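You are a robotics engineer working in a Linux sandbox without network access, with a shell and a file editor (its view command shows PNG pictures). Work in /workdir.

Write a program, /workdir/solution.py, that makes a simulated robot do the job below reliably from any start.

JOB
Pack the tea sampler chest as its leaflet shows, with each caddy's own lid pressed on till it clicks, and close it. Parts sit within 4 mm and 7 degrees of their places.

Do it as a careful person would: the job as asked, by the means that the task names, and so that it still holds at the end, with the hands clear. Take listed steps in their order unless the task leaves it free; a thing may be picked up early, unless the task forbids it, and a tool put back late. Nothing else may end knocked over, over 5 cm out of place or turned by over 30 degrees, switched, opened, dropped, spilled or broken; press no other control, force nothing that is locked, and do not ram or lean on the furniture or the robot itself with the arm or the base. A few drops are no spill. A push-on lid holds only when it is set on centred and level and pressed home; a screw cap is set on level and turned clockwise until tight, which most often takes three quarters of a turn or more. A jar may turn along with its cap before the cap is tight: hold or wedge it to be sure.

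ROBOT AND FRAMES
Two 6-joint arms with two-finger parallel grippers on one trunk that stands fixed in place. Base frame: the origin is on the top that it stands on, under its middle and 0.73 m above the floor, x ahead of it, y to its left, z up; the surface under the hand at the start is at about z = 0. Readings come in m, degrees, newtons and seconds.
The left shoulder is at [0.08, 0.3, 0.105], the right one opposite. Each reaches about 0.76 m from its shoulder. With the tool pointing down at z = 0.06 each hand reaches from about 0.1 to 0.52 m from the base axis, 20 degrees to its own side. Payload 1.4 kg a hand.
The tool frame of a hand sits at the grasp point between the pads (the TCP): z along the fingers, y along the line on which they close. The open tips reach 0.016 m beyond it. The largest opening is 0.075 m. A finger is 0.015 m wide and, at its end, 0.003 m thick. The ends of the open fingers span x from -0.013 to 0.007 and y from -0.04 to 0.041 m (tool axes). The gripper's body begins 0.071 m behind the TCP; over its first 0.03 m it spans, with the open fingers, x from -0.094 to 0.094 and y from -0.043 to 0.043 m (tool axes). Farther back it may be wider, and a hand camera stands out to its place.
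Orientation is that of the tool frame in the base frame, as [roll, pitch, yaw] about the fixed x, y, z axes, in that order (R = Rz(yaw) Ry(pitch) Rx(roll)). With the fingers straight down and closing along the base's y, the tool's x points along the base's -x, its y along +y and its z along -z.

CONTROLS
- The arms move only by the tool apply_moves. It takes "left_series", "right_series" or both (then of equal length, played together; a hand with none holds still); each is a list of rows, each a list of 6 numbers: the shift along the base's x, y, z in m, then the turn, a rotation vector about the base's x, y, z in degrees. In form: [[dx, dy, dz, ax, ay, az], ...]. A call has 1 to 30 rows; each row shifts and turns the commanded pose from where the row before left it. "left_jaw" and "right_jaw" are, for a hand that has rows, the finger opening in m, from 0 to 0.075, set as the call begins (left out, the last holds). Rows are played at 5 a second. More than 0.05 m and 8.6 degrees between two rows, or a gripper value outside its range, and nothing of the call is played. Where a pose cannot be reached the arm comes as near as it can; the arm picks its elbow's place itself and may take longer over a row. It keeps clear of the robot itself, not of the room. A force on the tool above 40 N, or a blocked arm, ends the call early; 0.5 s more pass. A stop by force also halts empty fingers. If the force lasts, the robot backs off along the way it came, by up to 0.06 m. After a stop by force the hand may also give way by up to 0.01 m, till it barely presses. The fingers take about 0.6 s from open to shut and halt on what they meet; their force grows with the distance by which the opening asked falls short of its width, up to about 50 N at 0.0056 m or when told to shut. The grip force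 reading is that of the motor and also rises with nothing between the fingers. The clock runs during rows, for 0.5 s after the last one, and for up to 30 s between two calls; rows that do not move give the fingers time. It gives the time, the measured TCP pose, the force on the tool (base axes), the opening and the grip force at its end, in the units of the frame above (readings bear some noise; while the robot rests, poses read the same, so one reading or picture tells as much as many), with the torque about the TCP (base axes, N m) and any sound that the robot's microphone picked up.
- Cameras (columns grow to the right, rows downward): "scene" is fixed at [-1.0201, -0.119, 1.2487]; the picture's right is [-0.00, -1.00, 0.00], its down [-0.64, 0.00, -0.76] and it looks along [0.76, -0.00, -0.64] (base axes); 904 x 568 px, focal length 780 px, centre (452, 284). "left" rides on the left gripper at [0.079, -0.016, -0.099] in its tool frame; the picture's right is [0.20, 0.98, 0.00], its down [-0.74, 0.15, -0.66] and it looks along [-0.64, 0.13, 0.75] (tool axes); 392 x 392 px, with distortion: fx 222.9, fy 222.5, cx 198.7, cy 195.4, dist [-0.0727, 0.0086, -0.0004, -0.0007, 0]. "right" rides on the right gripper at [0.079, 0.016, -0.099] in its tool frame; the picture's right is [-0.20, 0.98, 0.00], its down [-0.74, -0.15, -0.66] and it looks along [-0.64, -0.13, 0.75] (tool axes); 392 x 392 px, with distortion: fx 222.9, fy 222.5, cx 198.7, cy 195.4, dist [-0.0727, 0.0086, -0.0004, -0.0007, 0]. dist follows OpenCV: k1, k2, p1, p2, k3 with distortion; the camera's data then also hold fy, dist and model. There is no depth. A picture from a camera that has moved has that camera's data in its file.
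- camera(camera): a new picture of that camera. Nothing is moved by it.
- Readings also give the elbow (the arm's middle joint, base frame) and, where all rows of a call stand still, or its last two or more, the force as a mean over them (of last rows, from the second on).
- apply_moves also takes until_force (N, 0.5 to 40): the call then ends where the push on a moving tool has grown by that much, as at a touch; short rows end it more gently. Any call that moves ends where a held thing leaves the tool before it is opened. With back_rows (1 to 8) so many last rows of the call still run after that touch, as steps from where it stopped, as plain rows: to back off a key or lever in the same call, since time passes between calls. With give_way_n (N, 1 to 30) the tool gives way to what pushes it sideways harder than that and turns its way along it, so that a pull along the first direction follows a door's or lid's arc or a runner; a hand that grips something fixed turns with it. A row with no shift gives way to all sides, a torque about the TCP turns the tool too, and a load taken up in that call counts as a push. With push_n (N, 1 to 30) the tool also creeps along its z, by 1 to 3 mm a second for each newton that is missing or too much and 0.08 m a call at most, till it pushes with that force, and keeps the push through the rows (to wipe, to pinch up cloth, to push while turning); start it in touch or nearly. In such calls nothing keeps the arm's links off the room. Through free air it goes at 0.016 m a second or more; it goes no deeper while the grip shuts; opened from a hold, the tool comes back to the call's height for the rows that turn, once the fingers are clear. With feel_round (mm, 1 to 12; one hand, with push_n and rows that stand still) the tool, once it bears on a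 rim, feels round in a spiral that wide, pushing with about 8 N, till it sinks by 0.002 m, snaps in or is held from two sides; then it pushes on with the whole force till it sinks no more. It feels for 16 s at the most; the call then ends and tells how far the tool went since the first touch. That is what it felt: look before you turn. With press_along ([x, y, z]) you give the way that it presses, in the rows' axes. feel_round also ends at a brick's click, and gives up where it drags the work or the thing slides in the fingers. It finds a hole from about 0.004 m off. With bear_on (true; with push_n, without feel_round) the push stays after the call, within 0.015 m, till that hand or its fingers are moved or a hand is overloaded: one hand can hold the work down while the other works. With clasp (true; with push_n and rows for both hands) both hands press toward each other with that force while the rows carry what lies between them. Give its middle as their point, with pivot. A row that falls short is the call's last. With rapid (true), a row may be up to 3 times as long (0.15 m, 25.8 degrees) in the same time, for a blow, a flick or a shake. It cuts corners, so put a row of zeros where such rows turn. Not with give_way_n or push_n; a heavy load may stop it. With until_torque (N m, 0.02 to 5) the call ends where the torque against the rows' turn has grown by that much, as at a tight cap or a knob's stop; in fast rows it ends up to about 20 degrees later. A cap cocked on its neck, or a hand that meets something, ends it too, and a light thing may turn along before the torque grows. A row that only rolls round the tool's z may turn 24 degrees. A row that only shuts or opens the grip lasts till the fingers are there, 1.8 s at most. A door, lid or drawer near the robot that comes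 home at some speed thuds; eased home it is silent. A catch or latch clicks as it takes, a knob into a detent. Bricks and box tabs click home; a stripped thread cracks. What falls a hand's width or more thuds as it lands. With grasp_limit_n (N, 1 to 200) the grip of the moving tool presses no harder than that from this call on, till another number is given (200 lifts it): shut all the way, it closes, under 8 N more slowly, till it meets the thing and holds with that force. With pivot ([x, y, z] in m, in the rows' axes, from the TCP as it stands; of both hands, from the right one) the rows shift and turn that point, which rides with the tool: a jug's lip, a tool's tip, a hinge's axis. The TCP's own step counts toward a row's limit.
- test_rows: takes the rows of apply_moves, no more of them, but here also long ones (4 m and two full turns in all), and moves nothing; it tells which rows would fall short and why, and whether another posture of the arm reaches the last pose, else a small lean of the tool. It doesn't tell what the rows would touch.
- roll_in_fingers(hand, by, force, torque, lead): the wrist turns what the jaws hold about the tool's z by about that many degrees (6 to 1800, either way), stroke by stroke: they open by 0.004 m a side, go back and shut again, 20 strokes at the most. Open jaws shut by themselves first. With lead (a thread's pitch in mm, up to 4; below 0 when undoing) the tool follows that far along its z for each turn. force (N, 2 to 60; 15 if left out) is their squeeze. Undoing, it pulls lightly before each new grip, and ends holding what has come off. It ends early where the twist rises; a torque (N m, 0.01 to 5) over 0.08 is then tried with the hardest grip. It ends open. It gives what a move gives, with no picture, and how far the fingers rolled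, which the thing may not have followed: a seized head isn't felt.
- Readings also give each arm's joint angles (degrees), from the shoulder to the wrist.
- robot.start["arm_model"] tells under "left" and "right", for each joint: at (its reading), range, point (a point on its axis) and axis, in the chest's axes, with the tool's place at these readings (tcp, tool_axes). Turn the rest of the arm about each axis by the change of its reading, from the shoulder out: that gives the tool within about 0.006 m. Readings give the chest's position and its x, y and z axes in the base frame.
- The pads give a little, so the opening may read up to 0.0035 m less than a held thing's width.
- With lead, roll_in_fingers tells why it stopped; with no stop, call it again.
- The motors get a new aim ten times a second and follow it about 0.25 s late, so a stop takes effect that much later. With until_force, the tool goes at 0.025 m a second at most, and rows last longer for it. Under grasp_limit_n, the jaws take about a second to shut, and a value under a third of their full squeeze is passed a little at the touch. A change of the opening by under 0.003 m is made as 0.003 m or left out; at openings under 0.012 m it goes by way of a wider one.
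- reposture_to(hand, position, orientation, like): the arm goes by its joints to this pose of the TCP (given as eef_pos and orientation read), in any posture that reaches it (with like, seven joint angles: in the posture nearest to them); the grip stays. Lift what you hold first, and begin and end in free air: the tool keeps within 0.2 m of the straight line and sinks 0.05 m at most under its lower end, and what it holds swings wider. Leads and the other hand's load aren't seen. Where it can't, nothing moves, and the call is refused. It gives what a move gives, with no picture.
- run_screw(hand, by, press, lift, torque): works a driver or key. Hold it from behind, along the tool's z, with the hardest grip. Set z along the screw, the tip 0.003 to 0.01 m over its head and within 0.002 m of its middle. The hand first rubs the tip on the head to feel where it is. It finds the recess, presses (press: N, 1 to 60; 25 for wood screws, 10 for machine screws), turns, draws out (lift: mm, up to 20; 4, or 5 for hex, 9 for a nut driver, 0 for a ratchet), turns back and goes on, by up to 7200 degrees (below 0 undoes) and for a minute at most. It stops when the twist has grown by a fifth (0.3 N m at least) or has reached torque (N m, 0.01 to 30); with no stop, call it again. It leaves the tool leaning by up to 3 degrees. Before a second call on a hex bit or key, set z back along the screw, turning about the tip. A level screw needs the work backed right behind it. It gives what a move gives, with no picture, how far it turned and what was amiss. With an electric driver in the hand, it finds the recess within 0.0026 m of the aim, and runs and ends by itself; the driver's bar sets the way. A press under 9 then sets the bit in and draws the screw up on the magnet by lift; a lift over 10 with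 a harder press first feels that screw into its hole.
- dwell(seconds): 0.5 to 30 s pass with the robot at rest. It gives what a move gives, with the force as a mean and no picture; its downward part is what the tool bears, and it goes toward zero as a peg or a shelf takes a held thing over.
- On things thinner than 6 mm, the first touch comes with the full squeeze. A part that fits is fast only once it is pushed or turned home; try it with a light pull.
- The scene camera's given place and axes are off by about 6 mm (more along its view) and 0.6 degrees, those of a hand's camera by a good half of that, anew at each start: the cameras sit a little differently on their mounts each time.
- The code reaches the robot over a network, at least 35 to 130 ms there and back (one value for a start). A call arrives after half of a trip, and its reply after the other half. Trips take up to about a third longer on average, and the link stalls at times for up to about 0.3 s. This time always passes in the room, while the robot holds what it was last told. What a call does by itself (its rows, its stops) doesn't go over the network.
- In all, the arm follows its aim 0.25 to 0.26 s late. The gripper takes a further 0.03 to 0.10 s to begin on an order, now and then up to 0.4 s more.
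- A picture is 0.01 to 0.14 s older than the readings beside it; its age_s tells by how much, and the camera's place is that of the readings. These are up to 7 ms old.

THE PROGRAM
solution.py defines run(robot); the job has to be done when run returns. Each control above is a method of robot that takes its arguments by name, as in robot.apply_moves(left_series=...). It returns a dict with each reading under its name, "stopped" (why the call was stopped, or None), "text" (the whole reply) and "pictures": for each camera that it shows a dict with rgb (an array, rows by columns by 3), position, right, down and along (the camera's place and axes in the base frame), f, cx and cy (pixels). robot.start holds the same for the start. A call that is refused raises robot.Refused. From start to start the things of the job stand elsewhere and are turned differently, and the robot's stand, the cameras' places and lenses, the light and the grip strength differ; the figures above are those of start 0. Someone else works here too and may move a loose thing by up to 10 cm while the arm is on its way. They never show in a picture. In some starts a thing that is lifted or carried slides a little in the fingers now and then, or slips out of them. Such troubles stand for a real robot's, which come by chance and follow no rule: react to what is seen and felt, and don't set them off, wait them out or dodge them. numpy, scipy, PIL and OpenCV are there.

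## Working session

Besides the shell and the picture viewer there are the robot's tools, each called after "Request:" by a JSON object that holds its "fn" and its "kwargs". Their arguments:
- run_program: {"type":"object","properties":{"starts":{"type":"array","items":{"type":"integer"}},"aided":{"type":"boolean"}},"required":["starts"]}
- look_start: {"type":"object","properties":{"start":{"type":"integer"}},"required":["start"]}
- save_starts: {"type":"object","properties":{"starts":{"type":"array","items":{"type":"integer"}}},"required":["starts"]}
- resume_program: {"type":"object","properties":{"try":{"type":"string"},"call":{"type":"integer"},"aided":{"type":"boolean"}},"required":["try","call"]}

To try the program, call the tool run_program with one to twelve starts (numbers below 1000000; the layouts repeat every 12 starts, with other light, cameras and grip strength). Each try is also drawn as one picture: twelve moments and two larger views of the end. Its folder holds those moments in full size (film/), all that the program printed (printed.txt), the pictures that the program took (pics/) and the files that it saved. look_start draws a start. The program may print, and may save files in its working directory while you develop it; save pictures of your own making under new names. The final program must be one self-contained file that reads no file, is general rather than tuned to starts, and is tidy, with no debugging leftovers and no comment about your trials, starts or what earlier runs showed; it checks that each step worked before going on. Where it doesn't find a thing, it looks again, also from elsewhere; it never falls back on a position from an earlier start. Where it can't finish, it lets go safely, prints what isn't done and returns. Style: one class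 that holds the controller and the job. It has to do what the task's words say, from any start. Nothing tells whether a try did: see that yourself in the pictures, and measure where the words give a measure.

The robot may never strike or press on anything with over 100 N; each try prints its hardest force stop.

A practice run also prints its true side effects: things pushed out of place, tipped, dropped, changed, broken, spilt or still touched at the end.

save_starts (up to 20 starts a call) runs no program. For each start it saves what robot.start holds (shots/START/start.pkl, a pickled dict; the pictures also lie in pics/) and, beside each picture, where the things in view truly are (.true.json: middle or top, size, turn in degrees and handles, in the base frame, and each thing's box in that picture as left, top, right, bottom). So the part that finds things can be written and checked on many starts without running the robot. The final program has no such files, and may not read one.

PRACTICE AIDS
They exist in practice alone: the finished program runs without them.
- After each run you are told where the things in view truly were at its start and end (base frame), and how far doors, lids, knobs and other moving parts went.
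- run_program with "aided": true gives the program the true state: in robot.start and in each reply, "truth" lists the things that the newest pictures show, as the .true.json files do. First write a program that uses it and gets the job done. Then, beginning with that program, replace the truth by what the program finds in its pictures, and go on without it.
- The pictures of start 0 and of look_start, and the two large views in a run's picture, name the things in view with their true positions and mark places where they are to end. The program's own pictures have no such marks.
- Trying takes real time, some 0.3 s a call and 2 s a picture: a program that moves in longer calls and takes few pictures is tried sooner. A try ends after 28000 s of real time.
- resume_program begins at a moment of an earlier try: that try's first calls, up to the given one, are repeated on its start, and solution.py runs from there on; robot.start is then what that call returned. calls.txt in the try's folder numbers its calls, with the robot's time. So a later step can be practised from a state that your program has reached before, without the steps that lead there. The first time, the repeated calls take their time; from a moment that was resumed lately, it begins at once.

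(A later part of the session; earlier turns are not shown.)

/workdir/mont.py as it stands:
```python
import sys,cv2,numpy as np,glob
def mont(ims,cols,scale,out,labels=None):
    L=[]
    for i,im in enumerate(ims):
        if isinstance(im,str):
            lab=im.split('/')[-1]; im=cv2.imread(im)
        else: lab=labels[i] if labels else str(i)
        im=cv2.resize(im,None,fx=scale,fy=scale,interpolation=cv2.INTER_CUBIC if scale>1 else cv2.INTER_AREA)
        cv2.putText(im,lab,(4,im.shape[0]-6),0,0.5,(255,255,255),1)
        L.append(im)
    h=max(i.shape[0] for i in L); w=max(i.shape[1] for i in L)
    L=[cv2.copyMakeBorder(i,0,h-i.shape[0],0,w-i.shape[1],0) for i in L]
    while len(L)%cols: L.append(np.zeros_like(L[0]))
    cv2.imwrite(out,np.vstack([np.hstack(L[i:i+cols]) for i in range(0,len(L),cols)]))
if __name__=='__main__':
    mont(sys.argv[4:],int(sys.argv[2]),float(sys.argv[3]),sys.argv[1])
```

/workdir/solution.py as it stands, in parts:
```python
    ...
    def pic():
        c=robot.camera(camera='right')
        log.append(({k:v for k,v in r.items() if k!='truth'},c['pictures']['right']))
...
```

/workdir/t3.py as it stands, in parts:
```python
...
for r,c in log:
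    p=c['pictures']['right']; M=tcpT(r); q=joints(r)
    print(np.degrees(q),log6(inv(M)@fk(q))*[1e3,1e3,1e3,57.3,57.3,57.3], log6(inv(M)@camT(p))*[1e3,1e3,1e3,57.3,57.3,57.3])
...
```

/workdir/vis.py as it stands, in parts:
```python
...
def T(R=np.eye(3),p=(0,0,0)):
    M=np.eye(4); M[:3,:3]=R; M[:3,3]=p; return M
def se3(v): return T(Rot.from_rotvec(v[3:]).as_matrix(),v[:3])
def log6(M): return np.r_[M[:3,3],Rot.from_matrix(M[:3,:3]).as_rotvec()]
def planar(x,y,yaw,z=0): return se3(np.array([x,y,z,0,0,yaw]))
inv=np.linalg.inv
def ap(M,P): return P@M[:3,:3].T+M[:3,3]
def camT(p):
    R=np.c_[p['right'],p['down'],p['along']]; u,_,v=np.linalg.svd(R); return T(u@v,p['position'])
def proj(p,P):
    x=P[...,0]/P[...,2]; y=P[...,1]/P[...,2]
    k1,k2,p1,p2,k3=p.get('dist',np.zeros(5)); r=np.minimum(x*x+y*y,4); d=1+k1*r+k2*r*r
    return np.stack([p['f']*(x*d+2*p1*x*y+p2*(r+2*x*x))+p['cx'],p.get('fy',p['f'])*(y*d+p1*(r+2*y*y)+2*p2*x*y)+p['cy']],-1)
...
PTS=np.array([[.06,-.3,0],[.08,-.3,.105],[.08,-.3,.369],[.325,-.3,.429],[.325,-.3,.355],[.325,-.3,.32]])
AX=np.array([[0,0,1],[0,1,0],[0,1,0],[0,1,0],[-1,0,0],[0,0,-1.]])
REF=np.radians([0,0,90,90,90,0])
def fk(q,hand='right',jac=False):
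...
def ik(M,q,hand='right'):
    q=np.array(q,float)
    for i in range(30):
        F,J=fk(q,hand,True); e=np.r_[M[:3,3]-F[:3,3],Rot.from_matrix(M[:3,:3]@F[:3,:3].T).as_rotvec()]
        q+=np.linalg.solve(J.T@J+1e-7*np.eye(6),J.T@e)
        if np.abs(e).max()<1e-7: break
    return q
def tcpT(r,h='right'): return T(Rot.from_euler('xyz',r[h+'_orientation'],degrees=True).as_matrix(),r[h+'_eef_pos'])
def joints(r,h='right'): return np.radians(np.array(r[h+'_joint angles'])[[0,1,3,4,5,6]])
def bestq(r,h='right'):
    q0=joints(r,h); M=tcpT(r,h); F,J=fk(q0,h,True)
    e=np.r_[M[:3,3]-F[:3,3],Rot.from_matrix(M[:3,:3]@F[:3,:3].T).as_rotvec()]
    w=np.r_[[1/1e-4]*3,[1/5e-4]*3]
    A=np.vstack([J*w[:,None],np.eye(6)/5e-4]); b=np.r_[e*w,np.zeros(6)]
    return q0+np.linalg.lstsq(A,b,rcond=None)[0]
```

View /workdir/v/a.png

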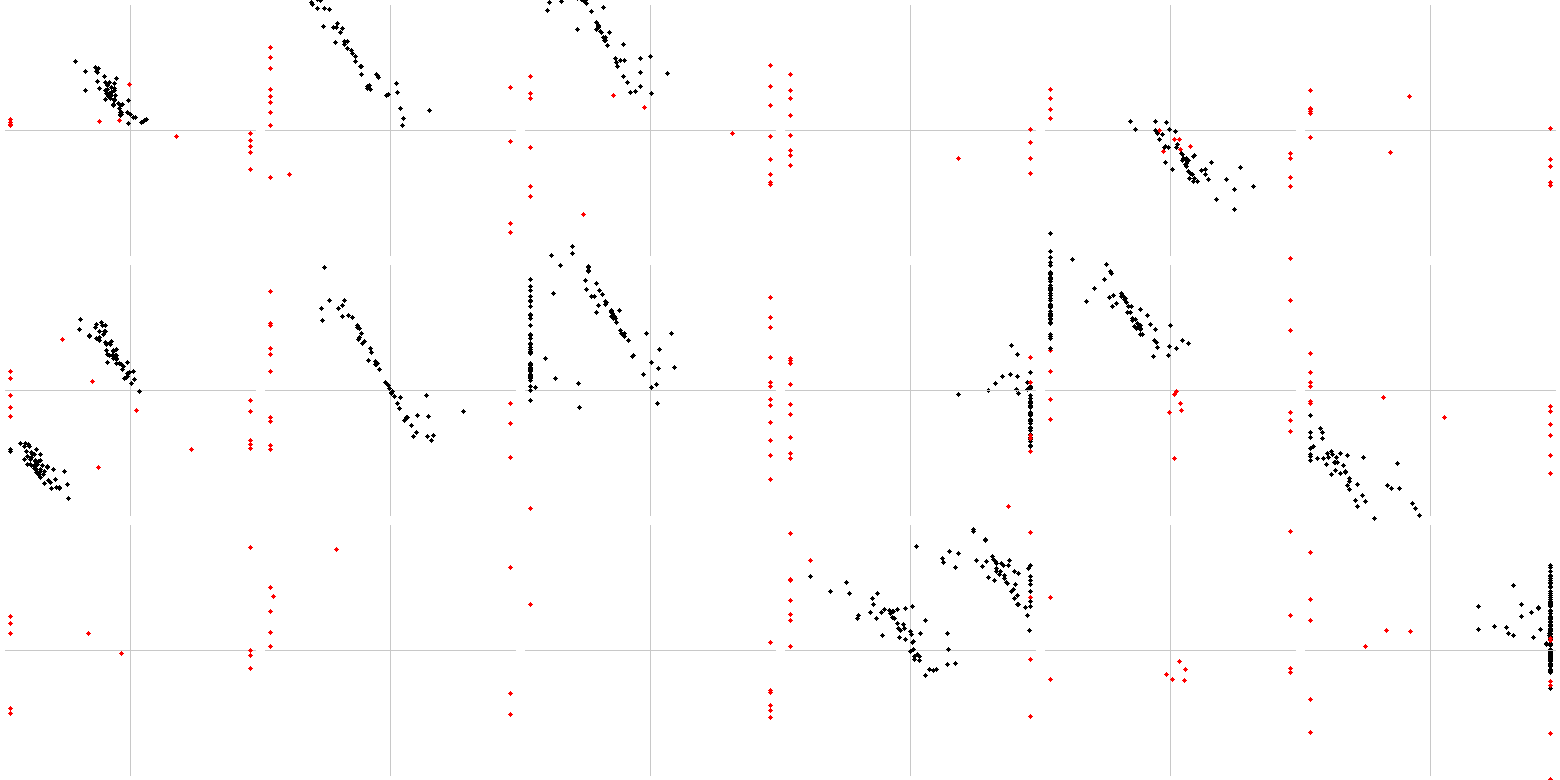

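```bash
cd /workdir; cat > t5.py <<'EOF'
from vis import *
import pickle
for s in [1,6]:
    log,moves,truth=pickle.load(open(f'runs/004_start{s}/log.pkl','rb'))
    for i,(c,r) in enumerate(moves[:20]):
        ex=[k for k in r if k not in moves[0][1]]
        if ex: print(s,i,{k:r[k] for k in ex})
    print([l for l in moves[14][1]['text'].split('\n') if not l.startswith('left')])
EOF
python3 t5.py
cat > edge.py <<'EOF'
from vis import *
from scipy.ndimage import map_coordinates
MM=1e-3
def seg(a,b,bright,step=3.):
    a=np.array(a,float); b=np.array(b,float); L=np.linalg.norm(b-a); n=max(1,int((L-2)/step))
    s=(1+(np.arange(n)+.5)*(L-2)/n)/L
    return np.c_[(a+np.outer(s,b-a))*MM,np.tile((b-a)/L,(n,1)),np.tile(bright,(n,1))]
def rect(x0,x1,y0,y1,z,s=1,step=3.):
    return np.vstack([seg((x0,y0,z),(x1,y0,z),(0,s,0),step),seg((x0,y1,z),(x1,y1,z),(0,-s,0),step),seg((x0,y0,z),(x0,y1,z),(s,0,0),step),seg((x1,y0,z),(x1,y1,z),(-s,0,0),step)])
def hidden(P,eye,boxes):
    if len(boxes)==0: return np.zeros(len(P),bool)
    B=np.array(boxes,float).reshape(-1,3,2)*MM; d=(eye-P)[:,None,:]; d=np.where(np.abs(d)<1e-9,1e-9,d)
    t0=(B[None,:,:,0]+1.5e-4-P[:,None])/d; t1=(B[None,:,:,1]-1.5e-4-P[:,None])/d
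    return (np.maximum(np.minimum(t0,t1).max(2),0)<np.maximum(t0,t1).min(2)).any(1)
def search(pic,chan,mask,M,E,R):
    """M object->camera"""
    P=ap(M,E[:,:3]); u=proj(pic,P); t=proj(pic,ap(M,E[:,:3]+1e-3*E[:,3:6]))-u; b=proj(pic,ap(M,E[:,:3]+1e-3*E[:,6:9]))-u
    t/=np.linalg.norm(t,axis=1)[:,None]+1e-9; n=np.c_[-t[:,1],t[:,0]]; sg=np.sign((n*b).sum(1)); n*=np.where(sg==0,1,sg)[:,None]
    H,W=chan.shape[:2]
    ok=(P[:,2]>.02)&(u[:,0]>3)&(u[:,0]<W-4)&(u[:,1]>3)&(u[:,1]<H-4)
    if mask is not None: ok[ok]=~mask[u[ok,1].astype(int),u[ok,0].astype(int)]
    s=np.arange(-R-1,R+1.01,.5)
    G=u[:,None,None]+s[None,:,None,None]*n[:,None,None]+np.array([-1.5,0,1.5])[None,None,:,None]*t[:,None,None]
    G=G.reshape(len(u),-1,2).astype(np.float32)
    v=cv2.remap(chan,G[...,0],G[...,1],cv2.INTER_CUBIC,borderMode=cv2.BORDER_REPLICATE).reshape(len(u),len(s),3).mean(2)
    g=(v[:,3:]-v[:,:-3])/1.5; s=(s[3:]+s[:-3])/2
    g=np.where(sg[:,None]==0,np.abs(g),g)
    peak=(g[:,1:-1]>=g[:,:-2])&(g[:,1:-1]>=g[:,2:])
    k=np.argmax(np.where(peak,g[:,1:-1]*np.exp(-.5*(s[1:-1]/R)**2),-1e9),1)+1; i=np.arange(len(u))
    a,c,d=g[i,k-1],g[i,k],g[i,k+1]
    off=s[k]+.25*(a-d)/np.minimum(a-2*c+d,-1e-9)
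    good=ok&peak[i,k-1]&(c>2)
    return u+off[:,None]*n,n,np.where(good,np.minimum(c/8,1),0),ok
def fit(pic,chan,mask,M,E,boxes,radii=(8,5,3,2,2),prior=None):
    M0=M
    for R in radii:
        vis=~hidden(E[:,:3],inv(M)[:3,3],boxes); Ev=E[vis]
        tgt,n,w,ok=search(pic,chan,mask,M,Ev,R)
        for it in range(4):
            f=lambda M:((proj(pic,ap(M,Ev[:,:3]))-tgt)*n).sum(1)
            r=np.where(w>0,f(M),0); J=np.array([(f(M@se3(np.eye(6)[j]*1e-5))-f(M))/1e-5 for j in range(6)]).T; J[w==0]=0
            ww=w/(1+(r/(R*.2))**2)
            A=J.T@(J*ww[:,None]); b=-J.T@(ww*r)
            if prior is not None: A+=np.diag(prior); b-=prior*log6(inv(M0)@M)
            M=M@se3(np.linalg.solve(A+1e-3*np.eye(6),b))
    return M,dict(idx=np.nonzero(vis)[0],tgt=tgt,n=n,w=w,r=r,ok=ok,A=A,frac=((w>0)&(abs(r)<.8)).sum()/max(ok.sum(),1))
def lum(pic): return cv2.GaussianBlur(pic['rgb'].astype(np.float32)@np.float32([.3,.5,.2]),(0,0),.6)
def draw(pic,M,E,boxes,scale=2,info=None,im=None,col=(0,255,0)):
    if im is None: im=cv2.resize(pic['rgb'][:,:,::-1],None,fx=scale,fy=scale,interpolation=cv2.INTER_CUBIC)
    vis=~hidden(E[:,:3],inv(M)[:3,3],boxes); P=ap(M,E[vis,:3]); u=(proj(pic,P)+.5)*scale-.5
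    for k,p in enumerate(u):
        if P[k,2]>0.01 and abs(p).max()<5000: cv2.circle(im,(int(p[0]*16),int(p[1]*16)),10,col,-1,cv2.LINE_AA,4)
    return im
def gripmask(pic):
    im=cv2.GaussianBlur(pic['rgb'],(0,0),1.5).astype(int)
    m=((im.max(2)-im.min(2)<20)&(im.max(2)<100)).astype(np.uint8)
    n,l=cv2.connectedComponents(m); m=(l==l[330,200]).astype(np.uint8)
    return cv2.dilate(m,np.ones((9,9)))>0
CH=dict(lx=78.5,ly=52.7,t=4.,slot=2.5,sx=25.8,top=40.,rim=32.,floor=5.,ox=85.,oy=59.3)
def chest(lx,ly,t,slot,sx,top,rim,floor,ox,oy):
    E=[];B=[(-ox,ox,-oy,oy,0,floor),(-ox,-lx,-oy,oy,0,rim),(lx,ox,-oy,oy,0,rim),(-ox,ox,-oy,-ly,0,rim),(-ox,ox,ly,oy,0,rim)]
    ix,iy=lx-t,ly-t
    for s in (-1,1):
        for a,b,na,nb in [(-lx,-sx-slot,40,0),(-sx+slot,sx-slot,0,0),(sx+slot,lx,0,0)]:
            B.append((a,b,*sorted((s*iy,s*ly)),floor,top))
        for a,b in [(-ly,-slot),(slot,ly)]: B.append((*sorted((s*ix,s*lx)),a,b,floor,top))
    def sg(a,b,br,n): 
        a=np.array(a,float);b=np.array(b,float); s=(np.arange(n)+1)/(n+1)
        E.append(np.c_[(a+np.outer(s,b-a))*MM,np.tile((b-a)/np.linalg.norm(b-a),(n,1)),np.tile(br,(n,1))])
    for s in (-1,1):
        for a,b in [(-ix,-sx-slot),(-sx+slot,sx-slot),(sx+slot,ix)]:
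            sg((a,s*ly,top),(b,s*ly,top),(0,-s,0),12); sg((a,s*iy,top),(b,s*iy,top),(0,s,0),12); sg((a,s*iy,floor),(b,s*iy,floor),(0,0,1),6)
        for a,b in [(-iy,-slot),(slot,iy)]:
            sg((s*lx,a,top),(s*lx,b,top),(-s,0,0),12); sg((s*ix,a,top),(s*ix,b,top),(s,0,0),12); sg((s*ix,a,floor),(s*ix,b,floor),(0,0,1),6)
        for d in (-1,1):
            for c in (-sx,sx):
                sg((c+d*slot,s*iy,floor),(c+d*slot,s*iy,top),(d,0,0),6); sg((c+d*slot,s*iy,top),(c+d*slot,s*ly,top),(d,0,0),1)
            sg((s*ix,d*slot,floor),(s*ix,d*slot,top),(0,d,0),6); sg((s*ix,d*slot,top),(s*lx,d*slot,top),(0,d,0),1)
            sg((s*ox,d*oy,0),(s*ox,d*oy,rim),(s,d,0),6)
        for z in (0,rim):
            sg((-ox,s*oy,z),(ox,s*oy,z),(0,s,0),25); sg((s*ox,-oy,z),(s*ox,oy,z),(s,0,0),18)
    return np.vstack(E),B
EOF
cat > t6.py <<'EOF'
from edge import *
from mont import mont
import pickle
E,B=chest(**CH); ims=[]; res={}
for s in [1,2,6]:
    log,moves,truth=pickle.load(open(f'runs/004_start{s}/log.pkl','rb'))
    ch=[t for t in truth if t['name']=='sampler chest'][0]; C=planar(*ch['centre'][:2],np.radians(ch['yaw']))
    res[s]=[]
    for i,(r,p) in enumerate(log):
        M0=inv(camT(p))@C; L=lum(p); m=gripmask(p)
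        best=None
        for d in [(0,0),(8,0),(-8,0),(0,8),(0,-8),(8,8),(-8,8),(8,-8),(-8,-8)]:
            M,info=fit(p,L,m,M0@planar(d[0]*MM,d[1]*MM,0),E,B,(12,8,5,3,2,2))
            if best is None or info['frac']>best[1]['frac']: best=M,info
        M,info=best; res[s].append((r,p,M))
        true_tcp=C@inv(M)@inv(camT(p))@tcpT(r)
        if i<16: print(s,i,'%.2f'%info['frac'],(true_tcp[:3,3]-tcpT(r)[:3,3])*1e3,Rot.from_matrix(true_tcp[:3,:3]@tcpT(r)[:3,:3].T).as_rotvec(degrees=True),np.degrees(joints(r)))
        if s==1 and i in (1,3): ims.append(draw(p,M,E,B,2))
pickle.dump(res,open('res.pkl','wb'))
mont(ims,2,1,'v/a.png')
EOF
time python3 t6.py
```

```text
1 14 {'right hand out of reach, approached as far as the arm can': 'row 8 (row 8: joint 4 at its end (1 is at the shoulder); short by 0.01 m and 5.0 degrees)'}
['t: 31.4', 'right_eef_pos: [0.2984, -0.2697, 0.2045]', 'right_orientation: [179.6, 10.4, -129.6]', 'right_ft_force: [0.0, -0.3, -1.1]', 'right_torque: [0.02, -0.02, 0.03]', 'right_finger_gap: 0.0749', 'right_finger_force: 0.0', 'right_joint angles: [9.1, -3.9, 0.0, 88.9, 87.4, 82.9, -40.9]', 'right_elbow: [0.0621, -0.2999, 0.3682]', 'right hand out of reach, approached as far as the arm can: row 8 (row 8: joint 4 at its end (1 is at the shoulder); short by 0.01 m and 5.0 degrees)', "right joints allow a turn about the tool's z of: [150.0, -80.0]", 'chest position: [-0.0, 0.0002, 0.105]', 'chest axes: [[1.0, 0.0, 0.0], [0.0, 1.0, 0.0], [0.0, 0.0, 1.0]]']
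6 8 {'right hand out of reach, approached as far as the arm can': 'row 6 (row 6: joint 4 at its end (1 is at the shoulder); short by 0.014 m and 4.0 degrees)'}
['t: 27.5', 'right_eef_pos: [0.3178, -0.262, 0.2189]', 'right_orientation: [179.5, 13.7, -134.7]', 'right_ft_force: [2.0, -0.1, -0.1]', 'right_torque: [-0.03, -0.05, 0.01]', 'right_finger_gap: 0.0751', 'right_finger_force: 0.0', 'right_joint angles: [8.6, -0.7, 0.0, 82.5, 87.5, 81.4, -36.0]', 'right_elbow: [0.0761, -0.2968, 0.369]', "right joints allow a turn about the tool's z of: [0.0, -80.0]", 'chest position: [0.0, 0.0, 0.105]', 'chest axes: [[1.0, 0.0, 0.0], [0.0, 1.0, 0.0], [0.0, 0.0, 1.0]]']
1 0 0.84 [-2.679 -1.574  0.708] [-1.248  1.31  -0.689] [14.  13.5 88.2 78.2 89.8 -0.9]
1 1 0.72 [-3.619 -1.967  0.596] [-1.096  1.153 -0.559] [13.9 17.8 93.2 68.5 89.8 -0.9]
1 2 0.76 [-3.311  1.038 -0.376] [-1.268  1.101 -0.469] [ 7.5 12.4 94.8 73.  89.9 36.8]
1 3 0.64 [-3.114  1.859 -0.783] [-0.788  1.516 -0.47 ] [  2.7   5.9 106.5  68.3  89.9  72. ]
1 4 0.82 [-3.16  -0.687 -4.032] [-0.785  1.599 -0.833] [ 11.  -16.4 121.4  58.8  97.   78.5]
1 5 0.79 [-3.407 -3.532 -3.608] [-0.952  1.222 -0.81 ] [ 25.1 -11.3 107.6  70.5 104.8  49.1]
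1 6 0.86 [-4.064 -1.341 -2.981] [-0.922  1.581 -0.552] [ 14.6 -28.1 115.   67.8  89.9  -0.3]
1 7 0.70 [-1.466 -0.951  1.78 ] [-1.446  1.205 -0.482] [14.1 35.3 73.2 85.9 90.1 -1.3]
1 8 0.75 [-2.333 -0.232  1.343] [-0.685  1.241 -0.62 ] [  0.6  20.8  87.9  77.2  71.1 -15.6]
1 9 0.82 [-1.865 -4.381 -0.572] [-1.108  0.54  -0.609] [ 28.2  18.3  88.   77.9 109.2  13.7]
1 10 0.77 [-2.084 -3.475  0.201] [-1.384  1.524 -0.632] [ 21.5  14.3  94.2  71.6  90.2 -38.5]
1 11 0.73 [-0.469 -6.735 -0.95 ] [-0.488  1.641 -0.756] [ 26.7   8.5 103.6  68.4  90.  -73.2]
1 12 0.83 [-1.636 -3.077 -0.827] [-0.133  1.474 -0.647] [  8.3   4.7  94.5  81.9  75.3 -91.8]
1 13 0.86 [-3.518 -2.329  0.139] [-0.427  1.482 -0.749] [  9.1  -3.9  88.9  87.4  82.9 -40.9]
1 14 0.73 [-4.008 -0.759 -0.947] [-1.36   1.335 -0.795] [ 9.8 10.8 99.2 66.7 90.5 39.3]
1 15 0.73 [-4.068  0.156 -0.841] [-1.361  1.266 -0.662] [ 9.6 10.5 98.9 66.7 91.2 39.1]
2 0 0.83 [-1.212 -0.306  3.751] [ 0.522 -0.305  0.907] [18.8 17.  83.5 78.9 89.8 -1.5]
2 1 0.73 [-1.83  -0.688  3.675] [ 0.765 -0.315  1.049] [18.8 21.5 88.  69.7 89.8 -1.5]
2 2 0.78 [-2.679  0.658  4.082] [ 0.825 -0.67   1.387] [13.  15.8 90.4 73.7 89.9 37.2]
2 3 0.72 [-2.994  1.714  4.856] [ 0.573 -0.665  1.211] [  8.5   9.4 102.7  68.6  90.   73. ]
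2 4 0.73 [-5.006  1.057  4.823] [ 0.633 -0.57   1.318] [ 16.4 -12.4 118.6  57.6  97.1  78.8]
2 5 0.76 [-4.887  0.797  4.403] [0.932 0.268 1.224] [ 29.5  -8.  105.   69.6 104.7  47.9]
2 6 0.86 [-3.647 -1.002  6.362] [0.336 0.027 1.656] [ 19.9 -25.  113.4  66.2  90.2  -0.1]
2 7 0.70 [-0.431  1.311  1.606] [ 0.949 -0.613  0.956] [19.2 38.7 67.8 87.3 90.2 -1.1]
2 8 0.75 [ 0.457 -1.987  2.82 ] [ 0.818 -1.056  1.227] [  6.   23.3  84.4  77.3  70.8 -14.7]
2 9 0.82 [-2.273  1.022  2.379] [1.193 0.466 0.822] [ 32.8  20.6  84.8  78.1 109.2  13.1]
2 10 0.74 [-0.221  0.569  2.92 ] [0.868 0.242 1.262] [ 26.2  17.2  90.4  72.1  89.9 -38.9]
2 11 0.82 [0.171 0.012 2.963] [1.394 0.031 0.942] [ 30.7  11.8  99.6  69.1  89.3 -73.9]
2 12 0.00 [ 0. -0.  0.] [ 0. -0. -0.] [ 13.4   8.3  90.5  82.3  74.7 -91.7]
2 13 0.83 [-0.332 -1.641  5.28 ] [ 0.828 -0.334  1.332] [ 14.   -1.2  85.7  87.4  82.8 -38.6]
2 14 0.77 [-4.366  0.949  4.677] [ 0.947 -0.928  1.312] [13.3 10.3 98.8 67.9 91.3 63.1]
2 15 0.75 [-3.768  1.175  4.537] [ 0.582 -0.666  1.239] [13.3 10.2 98.1 67.5 92.1 63. ]
6 0 0.80 [ 3.882 -0.088 -1.983] [ 0.589 -0.773 -3.677] [14.1 23.7 74.7 81.9 89.7 -0.8]
6 1 0.72 [ 1.969 -0.132 -2.607] [ 1.189 -1.645 -3.341] [13.9 26.9 79.8 72.6 89.7 -1. ]
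6 2 0.77 [ 0.271 -0.914 -2.251] [ 1.043 -2.232 -3.126] [ 8.4 20.6 83.6 75.3 89.8 37.8]
6 3 0.73 [-1.853 -0.784 -1.062] [ 0.818 -2.636 -3.295] [ 4.4 14.  96.7 70.  89.9 74.1]
6 4 0.78 [-1.305 -0.498  0.38 ] [ 1.853 -2.493 -2.982] [ 11.7  -7.8 114.5  57.1  97.2  79.5]
6 5 0.75 [-0.013  0.28  -0.021] [ 2.665 -1.951 -3.058] [ 24.   -3.3 100.6  69.2 104.7  47.7]
6 6 0.90 [2.355 0.453 3.048] [ 2.531 -1.083 -2.411] [ 14.9 -19.8 110.2  64.4  90.3  -0.1]
6 7 0.72 [ 2.198  0.448 -5.146] [ 0.625 -2.128 -3.512] [14.2 38.8 64.8 87.5 90.  -0.8]
6 8 0.79 [ 2.409 -1.544 -2.272] [ 0.688 -0.867 -3.108] [  1.2  22.8  82.8  75.9  70.3 -13. ]
6 9 0.70 [ 1.272  0.08  -3.168] [ 2.314 -2.184 -3.407] [ 28.   20.1  82.9  77.1 109.9  12.3]
6 10 0.76 [ 2.746  2.363 -1.755] [ 1.456 -1.239 -3.226] [ 20.1  17.3  87.7  72.1  88.  -39.9]
6 11 0.75 [ 2.968  2.174 -1.7  ] [ 1.593 -0.979 -3.502] [ 24.   13.3  95.1  71.   86.7 -75.5]
6 12 0.71 [4.532 2.498 0.033] [ 0.583 -0.709 -3.071] [  6.8  10.7  85.5  85.2  71.8 -93.2]
6 13 0.93 [3.998 0.19  1.472] [ 1.589 -0.972 -3.11 ] [  8.6  -0.7  82.5  87.5  81.4 -36. ]
6 14 0.80 [-1.431 -1.37  -1.134] [ 1.318 -2.581 -3.434] [10.  10.6 94.7 71.3 94.3 69.9]
6 15 0.80 [-0.967 -1.016 -1.003] [ 1.202 -2.551 -3.374] [10.  10.6 94.  71.5 95.2 69.8]
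real	0m24.231s
user	0m24.277s
sys	0m0.186s
```

View /workdir/v/a.png

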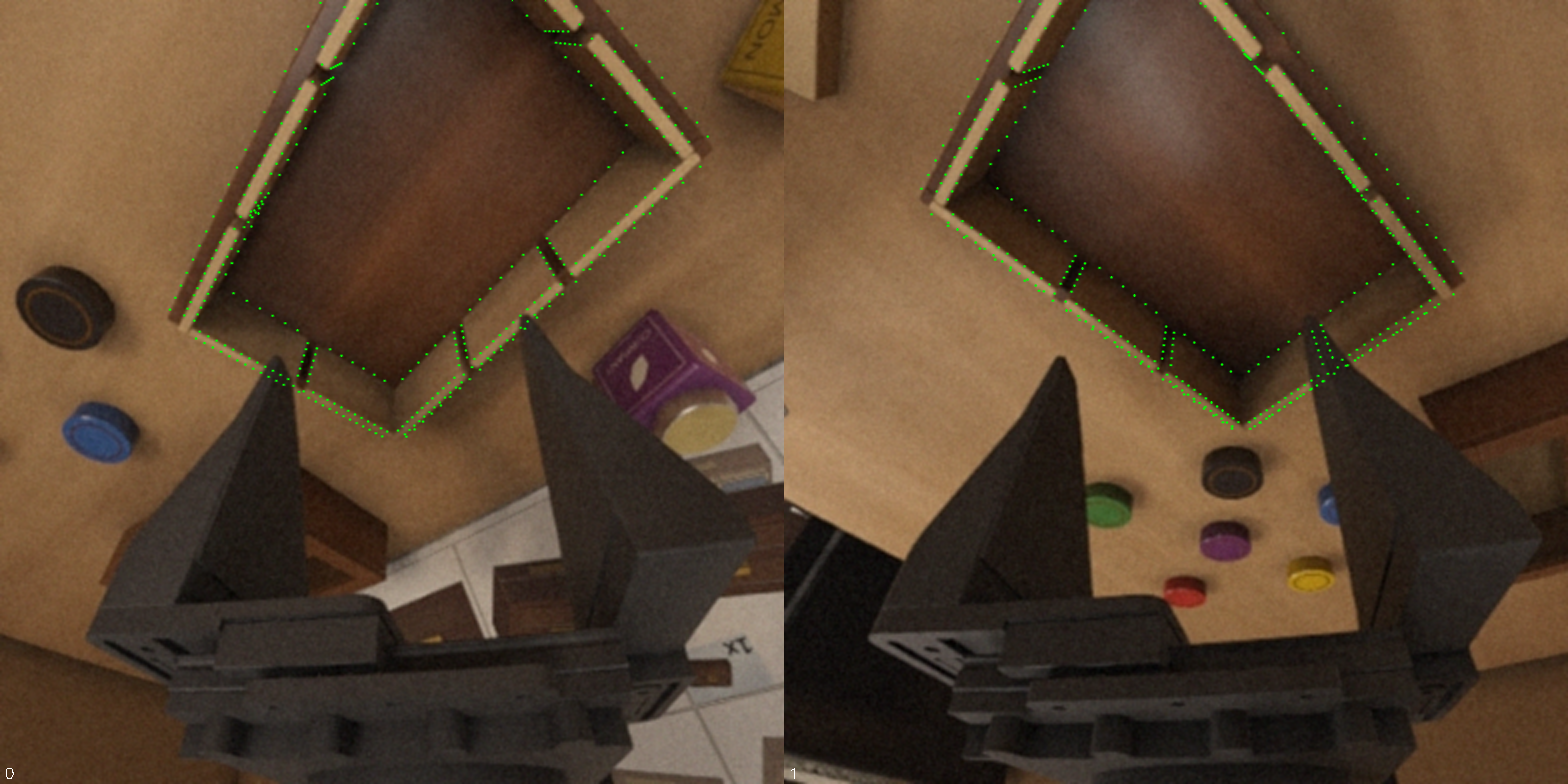

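```bash
cd /workdir; cat > t7.py <<'EOF'
from edge import *
import pickle
res=pickle.load(open('res.pkl','rb'))
def bundle(views,model,par,free,chanf,rounds=4,R=(2,2),extra=('bias',),verbose=True):
    par=dict(par); ex={k:0. for k in extra}
    for rd in range(rounds):
        E,B=model(**par); S=0; sb=0; tot=[]
        dE=[(model(**{**par,k:par[k]+.01})[0][:,:3]-E[:,:3]) for k in free]
        for v in views:
            p=v['pic']
            if 'ch' not in v: v['ch']=chanf(p); v['mask']=gripmask(p)
            M,info=fit(p,v['ch'],v['mask'],v['M'],E,B,R); v['M']=M; v['frac']=info['frac']
            i=info['idx']; P=E[i,:3]; n=info['n']; g=info['w']>0
            f=lambda M,P,p=p:((proj(p,ap(M,P))-info['tgt'])*n).sum(1)[g]
            r0=f(M,P); r=r0+ex.get('bias',0); w=info['w'][g]/(1+(r/.4)**2)
            Jp=np.array([(f(M@se3(np.eye(6)[j]*1e-5),P)-r0)/1e-5 for j in range(6)]).T
            cols=[(f(M,P+d[i])-r0)/.01 for d in dE]
            for k in extra:
                if k=='bias': cols.append(np.ones(g.sum()))
                else: cols.append((f(M,P,{**p,k:p[k]+.01,**({'fy':p['fy']+.01} if k=='f' else {})})-r0)/.01)
            Jd=np.array(cols).T
            App=Jp.T@(Jp*w[:,None])+1e-3*np.eye(6); Apd=Jp.T@(Jd*w[:,None]); K=np.linalg.solve(App,Apd)
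            S=S+Jd.T@(Jd*w[:,None])-Apd.T@K; sb=sb+Jd.T@(w*r)-K.T@(Jp.T@(w*r)); tot.append(r)
        d=-np.linalg.solve(S+1e-3*np.eye(len(sb)),sb)
        for k,x in zip(free,d): par[k]+=x
        for k,x in zip(extra,d[len(free):]): ex[k]=ex[k]+x if k=='bias' else x
        if verbose and rd>=rounds-2: print({k:round(float(v),2) for k,v in {**par,**ex}.items()},'mad',np.median(abs(np.concatenate(tot))).round(3),np.mean([v['frac'] for v in views]).round(2))
    return par
if __name__=='__main__':
  out={}
  for s in res:
    views=[dict(r=r,pic=p,M=M) for r,p,M in res[s][:16] if not (s==2 and r is res[2][12][0])]
    bundle(views,chest,CH,[k for k in CH if k not in('top','ox')],lum,6,extra=('bias','f','cx','cy'))
EOF
time python3 t7.py
```

```text
{'lx': 78.36, 'ly': 52.87, 't': 3.62, 'slot': 2.71, 'sx': 25.52, 'top': 40.0, 'rim': 30.58, 'floor': 7.44, 'ox': 85.0, 'oy': 59.48, 'bias': -0.22, 'f': -0.08, 'cx': -0.61, 'cy': -0.93} mad 0.157 0.88
{'lx': 78.36, 'ly': 52.87, 't': 3.61, 'slot': 2.71, 'sx': 25.52, 'top': 40.0, 'rim': 30.55, 'floor': 7.45, 'ox': 85.0, 'oy': 59.49, 'bias': -0.22, 'f': -0.1, 'cx': -0.61, 'cy': -0.95} mad 0.157 0.88
{'lx': 78.36, 'ly': 52.8, 't': 3.57, 'slot': 2.76, 'sx': 25.52, 'top': 40.0, 'rim': 30.67, 'floor': 7.41, 'ox': 85.0, 'oy': 59.48, 'bias': -0.24, 'f': -0.05, 'cx': -0.45, 'cy': -0.72} mad 0.152 0.88
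{'lx': 78.35, 'ly': 52.79, 't': 3.57, 'slot': 2.76, 'sx': 25.52, 'top': 40.0, 'rim': 30.63, 'floor': 7.41, 'ox': 85.0, 'oy': 59.49, 'bias': -0.24, 'f': -0.05, 'cx': -0.45, 'cy': -0.72} mad 0.153 0.88
{'lx': 78.38, 'ly': 52.81, 't': 3.56, 'slot': 2.77, 'sx': 25.5, 'top': 40.0, 'rim': 30.76, 'floor': 7.43, 'ox': 85.0, 'oy': 59.4, 'bias': -0.26, 'f': 0.13, 'cx': -0.57, 'cy': -0.47} mad 0.153 0.88
{'lx': 78.38, 'ly': 52.8, 't': 3.56, 'slot': 2.77, 'sx': 25.5, 'top': 40.0, 'rim': 30.73, 'floor': 7.43, 'ox': 85.0, 'oy': 59.4, 'bias': -0.26, 'f': 0.13, 'cx': -0.58, 'cy': -0.48} mad 0.153 0.88
real	0m4.679s
user	0m4.808s
sys	0m0.069s
```

```bash
cd /workdir; sed -i 's/^def proj(p,P):/def fixpic(p):\n    p=dict(p); p["cx"]-=.5; p["cy"]-=.5; return p\ndef proj(p,P):/' vis.py
sed -i 's/^CH=.*/CH=dict(lx=78.4,ly=52.85,t=3.6,slot=2.75,sx=25.5,top=40.,rim=30.7,floor=7.4,ox=85.,oy=59.5)/; s/return u+off\[:,None\]\*n,n,/return u+(off+BIAS*abs(sg))[:,None]*n,n,/; s/^MM=1e-3/MM=1e-3; BIAS=.24/' edge.py
cat > t8.py <<'EOF'
from edge import *
from scipy.optimize import least_squares
import pickle
res=pickle.load(open('res.pkl','rb')); E,B=chest(**CH)
MOUNT=se3(np.r_[.079,.0162,-.0992,np.radians([-29.48,-36.24,96.78])])
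def grav(q):
    M,J=fk(q,'right',True)
    # masses at elbow, wrist, gripper
    z=lambda pt,k:[np.cross(J[3:,j],pt-org[j])[2] if j<k else 0 for j in range(6)]
    org=[]; F=np.eye(4)
    for j in range(6):
        org.append(ap(F,PTS[j])); R=cv2.Rodrigues(AX[j]*(q[j]-REF[j]))[0]; F=F@T(R,PTS[j]-R@PTS[j])
    g=ap(M,np.array([-.044,0,-.11]))
    return -9.81*(np.array(z(org[2],2))*1.2+np.array(z(org[3],3))*.9+np.array(z(org[4],4))*.4+np.array(z(g,6))*.8)
for s in res:
    log,moves,truth=pickle.load(open(f'runs/004_start{s}/log.pkl','rb'))
    ts=[m[1]['t'] for m in moves]; Qm=np.array([bestq(m[1]) for m in moves])
    # play state
    play=np.zeros((len(Qm),6))
    for i in range(1,len(Qm)): play[i]=np.clip(play[i-1]+(Qm[i]-Qm[i-1])/np.radians(.15),-1,1)
    V=[]
    for k,(r,p,M) in enumerate(res[s]):
        if s==2 and k==12: continue
        p=fixpic(p); M,info=fit(p,lum(p),gripmask(p),M,E,B,(3,2,2)); q=bestq(r)
        V.append((q,M,grav(q),play[ts.index(r['t'])]))
    ch=[t for t in truth if t['name']=='sampler chest'][0]
    for name,use in [('off',[1,1,0,0,0]),('off+sag',[1,1,1,0,0]),('off+sag+play',[1,1,1,1,0]),('all+base',[1,1,1,1,1])]:
        def f(x,show=False):
            C=planar(ch['centre'][0]+x[0]*MM,ch['centre'][1]+x[1]*MM,np.radians(ch['yaw']+x[2])); out=[]
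            for q,M,g,pl in V:
                qq=q+np.radians(x[3:9]+use[2]*x[15:21]*g+use[3]*x[21:27]*pl)
                tcp=se3(use[4]*np.r_[x[27:30]*MM,np.radians(x[30:33])])@fk(qq)
                mt=MOUNT@se3(np.r_[x[9:12]*MM,np.radians(x[12:15])])
                e=log6(inv(tcp)@C@inv(M)@inv(mt)); out.append(np.r_[e[:3]*1e3,np.degrees(e[3:])])
            out=np.array(out)
            if show: return out
            return np.r_[(out/[.3,.3,.3,.1,.1,.1]).ravel(),x[:3]/.3,x[3:9]/3,x[9:12]/3,x[12:15]/.4,x[15:21]/1,x[21:27]/.3,x[27:30]/3,x[30:33]/1]
        x=least_squares(f,np.zeros(33)).x; o=f(x,True)
        print(s,name,'rms',np.sqrt((o**2).mean(0)).round(2),'dq',x[3:9].round(2),'mt',x[9:15].round(2))
        if use[3]: print('      sag',x[15:21].round(2),'play',x[21:27].round(2),'base',x[27:].round(2))
print(V[0][2],V[6][2])
EOF
time python3 t8.py
```

```text
1 off rms [0.96 0.56 0.51 0.1  0.14 0.11] dq [-0.37  0.23 -0.04  1.36 -0.03  0.39] mt [ 0.44 -2.45 -1.39 -0.4  -0.28 -0.24]
1 off+sag rms [0.76 0.4  0.41 0.12 0.14 0.11] dq [-0.33  0.71 -5.55  1.73  0.04  0.42] mt [ 0.29 -3.52 -0.6  -0.33 -0.23 -0.21]
1 off+sag+play rms [0.55 0.38 0.4  0.12 0.13 0.05] dq [-0.35  0.77 -5.63  1.54  0.02  0.35] mt [ 0.38 -2.95 -1.29 -0.36 -0.22 -0.21]
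      sag [-0.   -0.02  0.96  0.13 -0.81  0.  ] play [-0.13 -0.02 -0.01 -0.   -0.04 -0.02] base [0. 0. 0. 0. 0. 0.]
1 all+base rms [0.31 0.26 0.21 0.08 0.11 0.05] dq [-1.47 -0.4   0.83  1.43 -0.06  0.32] mt [ 0.4  -1.74 -2.19 -0.48 -0.22 -0.21]
      sag [ 0.    0.04 -0.02  0.78  0.85  0.  ] play [-0.12 -0.01  0.   -0.   -0.02 -0.02] base [ 2.24  0.28 -2.15  0.03 -0.38  1.16]
2 off rms [0.65 0.37 0.62 0.13 0.1  0.15] dq [-0.25 -0.34  0.5  -1.11 -1.09 -0.94] mt [-0.85  2.74 -4.42  0.1  -0.15 -0.08]
2 off+sag rms [0.54 0.35 0.25 0.08 0.11 0.15] dq [-0.27 -1.3   2.96 -0.8  -1.11 -0.97] mt [-0.83  1.56 -2.85  0.05 -0.15 -0.09]
2 off+sag+play rms [0.3  0.18 0.23 0.08 0.11 0.07] dq [-0.26 -1.17  3.16 -0.93 -1.11 -1.02] mt [-0.82  2.05 -3.34  0.01 -0.13 -0.09]
      sag [-0.    0.07 -0.48  1.05  2.1   0.  ] play [-0.13  0.    0.01  0.   -0.04 -0.02] base [0. 0. 0. 0. 0. 0.]
2 all+base rms [0.25 0.19 0.16 0.08 0.09 0.06] dq [ 0.33 -0.32  0.73 -0.66 -1.19 -0.93] mt [-1.02  1.47 -2.85  0.02 -0.13 -0.08]
      sag [ 0.    0.04 -0.16  0.78  1.8   0.  ] play [-0.14 -0.   -0.   -0.01 -0.05 -0.02] base [-0.3  -2.03 -0.44 -0.04 -0.18 -0.37]
6 off rms [0.5  0.38 1.01 0.08 0.09 0.13] dq [-0.35 -1.15  1.54 -2.69 -0.85  2.9 ] mt [-3.7   1.24  1.21  0.14 -0.14  0.16]
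6 off+sag rms [0.6  0.44 0.38 0.08 0.17 0.14] dq [-0.39 -2.75  5.18 -2.73 -0.9   2.89] mt [-3.57  0.82  1.81  0.04 -0.16  0.13]
6 off+sag+play rms [0.54 0.31 0.37 0.08 0.16 0.08] dq [-0.4  -2.64  5.71 -2.87 -0.91  2.82] mt [-3.58  1.26  1.28  0.01 -0.15  0.13]
      sag [-0.    0.12 -0.65  0.87  1.82  0.  ] play [-0.09  0.    0.02  0.   -0.   -0.01] base [0. 0. 0. 0. 0. 0.]
6 all+base rms [0.23 0.21 0.14 0.07 0.08 0.05] dq [ 0.66 -0.46  0.96 -2.42 -1.13  2.99] mt [-3.96 -0.02  2.38  0.07 -0.16  0.14]
      sag [-0.    0.04 -0.08  0.47  1.14 -0.  ] play [-0.12 -0.01 -0.   -0.01 -0.02 -0.02] base [-1.63 -1.7  -0.6  -0.18 -0.36 -1.06]
[-0.     8.603  5.167 -0.006  0.002  0.   ] [-0.     2.721  5.615  0.559 -0.002 -0.   ]
real	0m18.442s
user	0m18.237s
sys	0m0.227s
```

```bash
cd /workdir
cat > solution.py <<'EOF'
import sys; sys.path.insert(0,'/workdir')
from vis import *
import pickle
def down(yaw,tilt=0,roll=0):
    return (Rot.from_euler('z',yaw,degrees=True)*Rot.from_euler('y',-tilt,degrees=True)*Rot.from_euler('x',roll,degrees=True)*Rot.from_euler('y',180,degrees=True)).as_matrix()
def run(robot):
    log=[]; moves=[]
    r=robot.start
    cmd=tcpT(r); tag=''
    def go(M,n=None,still=1,**kw):
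        nonlocal cmd,r
        d=M[:3,3]-cmd[:3,3]; w=Rot.from_matrix(M[:3,:3]@cmd[:3,:3].T).as_rotvec(degrees=True)
        n=n or int(max(np.linalg.norm(d)/0.03,np.linalg.norm(w)/7))+1
        r=robot.apply_moves(right_series=[list(d/n)+list(w/n)]*n+[[0]*6]*still,**kw)
        cmd=M
        moves.append((tag,cmd,{k:v for k,v in r.items() if k!='truth'}))
    def pic():
        c=robot.camera(camera='right')
        log.append((tag,{k:v for k,v in r.items() if k!='truth'},c['pictures']['right']))
    go(T(down(-65),[.22,-.6,.12]))
    go(T(down(-65,-10),[.22,-.6,.05]))
    tag='fingers'
    for g in [.075,.06,.045,.03,.015,0]:
        go(cmd,right_jaw=g,still=4); pic()
    go(T(down(-65),[.22,-.6,.04]))
    tag='press'
    for z in [.03,.025,.02,.016,.012,.008,.004,0,-.005,-.01,-.015,-.02,-.025,-.03]:
        go(T(down(-65),[.22,-.6,z]),still=2)
    pic()
    for z in [-.02,-.01,0,.01,.02,.04]:
        go(T(down(-65),[.22,-.6,z]),still=2)
    tag='until'
    go(T(down(-65),[.22,-.6,-.02]),until_force=6)
    print(r['text'])
    go(cmd); go(T(cmd[:3,:3],cmd[:3,3]+[0,0,.02])); go(T(cmd[:3,:3],cmd[:3,3]+[0,0,-.01]))
    tag='push'
    go(cmd,still=20,push_n=15)
    print(r['text'])
    go(cmd); go(T(cmd[:3,:3],cmd[:3,3]+[0,0,.02])); go(T(cmd[:3,:3],cmd[:3,3]+[0,0,.04]))
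    tag='repost'
    M=T(down(-30),[.3,-.45,.1])
    r=robot.reposture_to(hand='right',position=list(M[:3,3]),orientation=list(Rot.from_matrix(M[:3,:3]).as_euler('xyz',degrees=True))); cmd=M
    moves.append((tag,cmd,r))
    tag='still'
    for k in range(6): go(cmd)
    rng=np.random.default_rng(0); q0=ik(cmd,joints(r)); q=q0
    tag='rand'
    for k in range(70):
        amp=[1.5,.6,.3][k%3]
        q=(q+np.radians(rng.uniform(-1,1,6)*amp*[.5,1,1,1,1,1]))*.9+.1*q0
        go(fk(q),n=1 if k<35 else 3,still=0 if k<35 else 1)
    pickle.dump((log,moves,robot.start['truth']),open('log.pkl','wb'))
EOF
```

```text
(no output)
```

Request:
{"fn": "run_program", "kwargs": {"starts": [1], "aided": true}}

```text
start 1: the program ran to its end; ended at 140 s after 121 calls; force stops 0; side effects: none; picture: runs/005_start1/film.png
truly, at the start (base frame, m): sampler chest middle [0.338, -0.225, 0.02], turned -34.0 degrees; long divider middle [0.135, -0.098, 0.022], turned -20.0 degrees; short divider middle [0.113, -0.16, 0.022], turned -20.0 degrees; short divider middle [0.124, -0.129, 0.022], turned -20.0 degrees; small red caddy middle [0.283, 0.019, 0.028], turned -53.0 degrees; small yellow caddy middle [0.266, -0.093, 0.028], turned -12.0 degrees; small green caddy middle [0.262, 0.113, 0.028], turned -23.0 degrees; small blue caddy middle [0.163, 0.075, 0.028], turned -67.0 degrees; small purple caddy middle [0.403, -0.096, 0.028], turned -25.0 degrees; small black caddy middle [0.207, -0.018, 0.028], turned -30.0 degrees; glazed chest lid middle [0.577, -0.327, 0.033], turned -47.0 degrees; red caddy lid middle [0.386, -0.559, 0.007], turned -17.0 degrees; yellow caddy lid middle [0.483, -0.501, 0.007], turned -23.0 degrees; green caddy lid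 middle [0.308, -0.437, 0.007], turned -20.0 degrees; blue caddy lid middle [0.472, -0.397, 0.007], turned -53.0 degrees; purple caddy lid middle [0.402, -0.464, 0.007], turned -52.0 degrees
truly, at the end (base frame, m): sampler chest middle [0.338, -0.225, 0.02], turned -34.0 degrees; small red caddy middle [0.283, 0.019, 0.028], turned -53.0 degrees; small yellow caddy middle [0.266, -0.093, 0.028], turned -12.0 degrees; small green caddy middle [0.262, 0.113, 0.028], turned -23.0 degrees; small blue caddy middle [0.163, 0.075, 0.028], turned -67.0 degrees; small purple caddy middle [0.403, -0.096, 0.028], turned -25.0 degrees; small black caddy middle [0.207, -0.018, 0.028], turned -30.0 degrees; glazed chest lid middle [0.577, -0.327, 0.033], turned -47.0 degrees; red caddy lid middle [0.386, -0.559, 0.007], turned -17.0 degrees; yellow caddy lid middle [0.483, -0.501, 0.007], turned -23.0 degrees; green caddy lid middle [0.308, -0.437, 0.007], turned -20.0 degrees; blue caddy lid middle [0.472, -0.397, 0.007], turned -53.0 degrees; purple caddy lid middle [0.402, -0.464, 0.007], turned -52.0 degrees; black caddy lid middle [0.387, -0.382, 0.007], turned -71.0 degrees; divider rack middle [0.124, -0.129, 0.007], turned -20.0 degrees; tall water glass middle [-0.057, 0.156, 0.044], turned -45.0 degrees
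t: 43.5
left_eef_pos: [0.2991, 0.2427, 0.1175]
left_orientation: [-179.6, -0.3, -179.9]
left_ft_force: [0.7, 0.5, -0.5]
left_torque: [-0.03, -0.01, 0.01]
left_finger_gap: 0.0749
left_finger_force: 0.1
left_joint angles: [11.2, 3.9, 0.0, 102.3, 74.0, 89.6, 11.2]
left_elbow: [0.0969, 0.2932, 0.3679]
right_eef_pos: [0.2195, -0.5991, 0.0183]
right_orientation: [179.8, 0.0, 115.2]
right_ft_force: [-0.3, 1.6, 1.4]
right_torque: [-0.05, 0.01, 0.0]
right_finger_gap: 0.0
right_finger_force: 45.2
right_joint angles: [-62.3, 27.9, 0.0, 94.3, 57.8, 89.8, 2.5]
right_elbow: [0.1271, -0.427, 0.3382]
right joints allow a turn about the tool's z of: [120.0, -120.0]
chest position: [-0.0, 0.0002, 0.105]
chest axes: [[1.0, 0.0, 0.0], [0.0, 1.0, 0.0], [0.0, 0.0, 1.0]]
stopped in row 2 (right hand): the force on the tool changed by as much as was asked; the commanded pose now lies on the row's line, as far along as the tool got
t: 51.4
left_eef_pos: [0.2991, 0.2427, 0.1175]
left_orientation: [-179.6, -0.3, -180.0]
left_ft_force: [0.0, -0.1, 0.2]
left_mean force: [-0.09, -0.01, 0.02]
left_torque: [0.02, -0.01, 0.0]
left_finger_gap: 0.0749
left_finger_force: 0.1
left_joint angles: [11.2, 3.9, 0.0, 102.3, 74.0, 89.6, 11.2]
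left_elbow: [0.0969, 0.2932, 0.3679]
right_eef_pos: [0.2204, -0.601, 0.0167]
right_orientation: [179.8, 0.9, 115.1]
right_ft_force: [0.2, -1.3, 14.9]
right_mean force: [0.45, -1.57, 12.25]
right_torque: [-0.06, 0.01, 0.03]
right_finger_gap: 0.0
right_finger_force: 45.6
right_joint angles: [-62.4, 27.6, 0.0, 94.9, 56.5, 89.8, 2.5]
right_elbow: [0.1261, -0.4261, 0.3389]
right joints allow a turn about the tool's z of: [120.0, -120.0]
chest position: [-0.0, 0.0002, 0.105]
chest axes: [[1.0, 0.0, 0.0001], [0.0, 1.0, -0.0003], [-0.0001, 0.0003, 1.0]]
```

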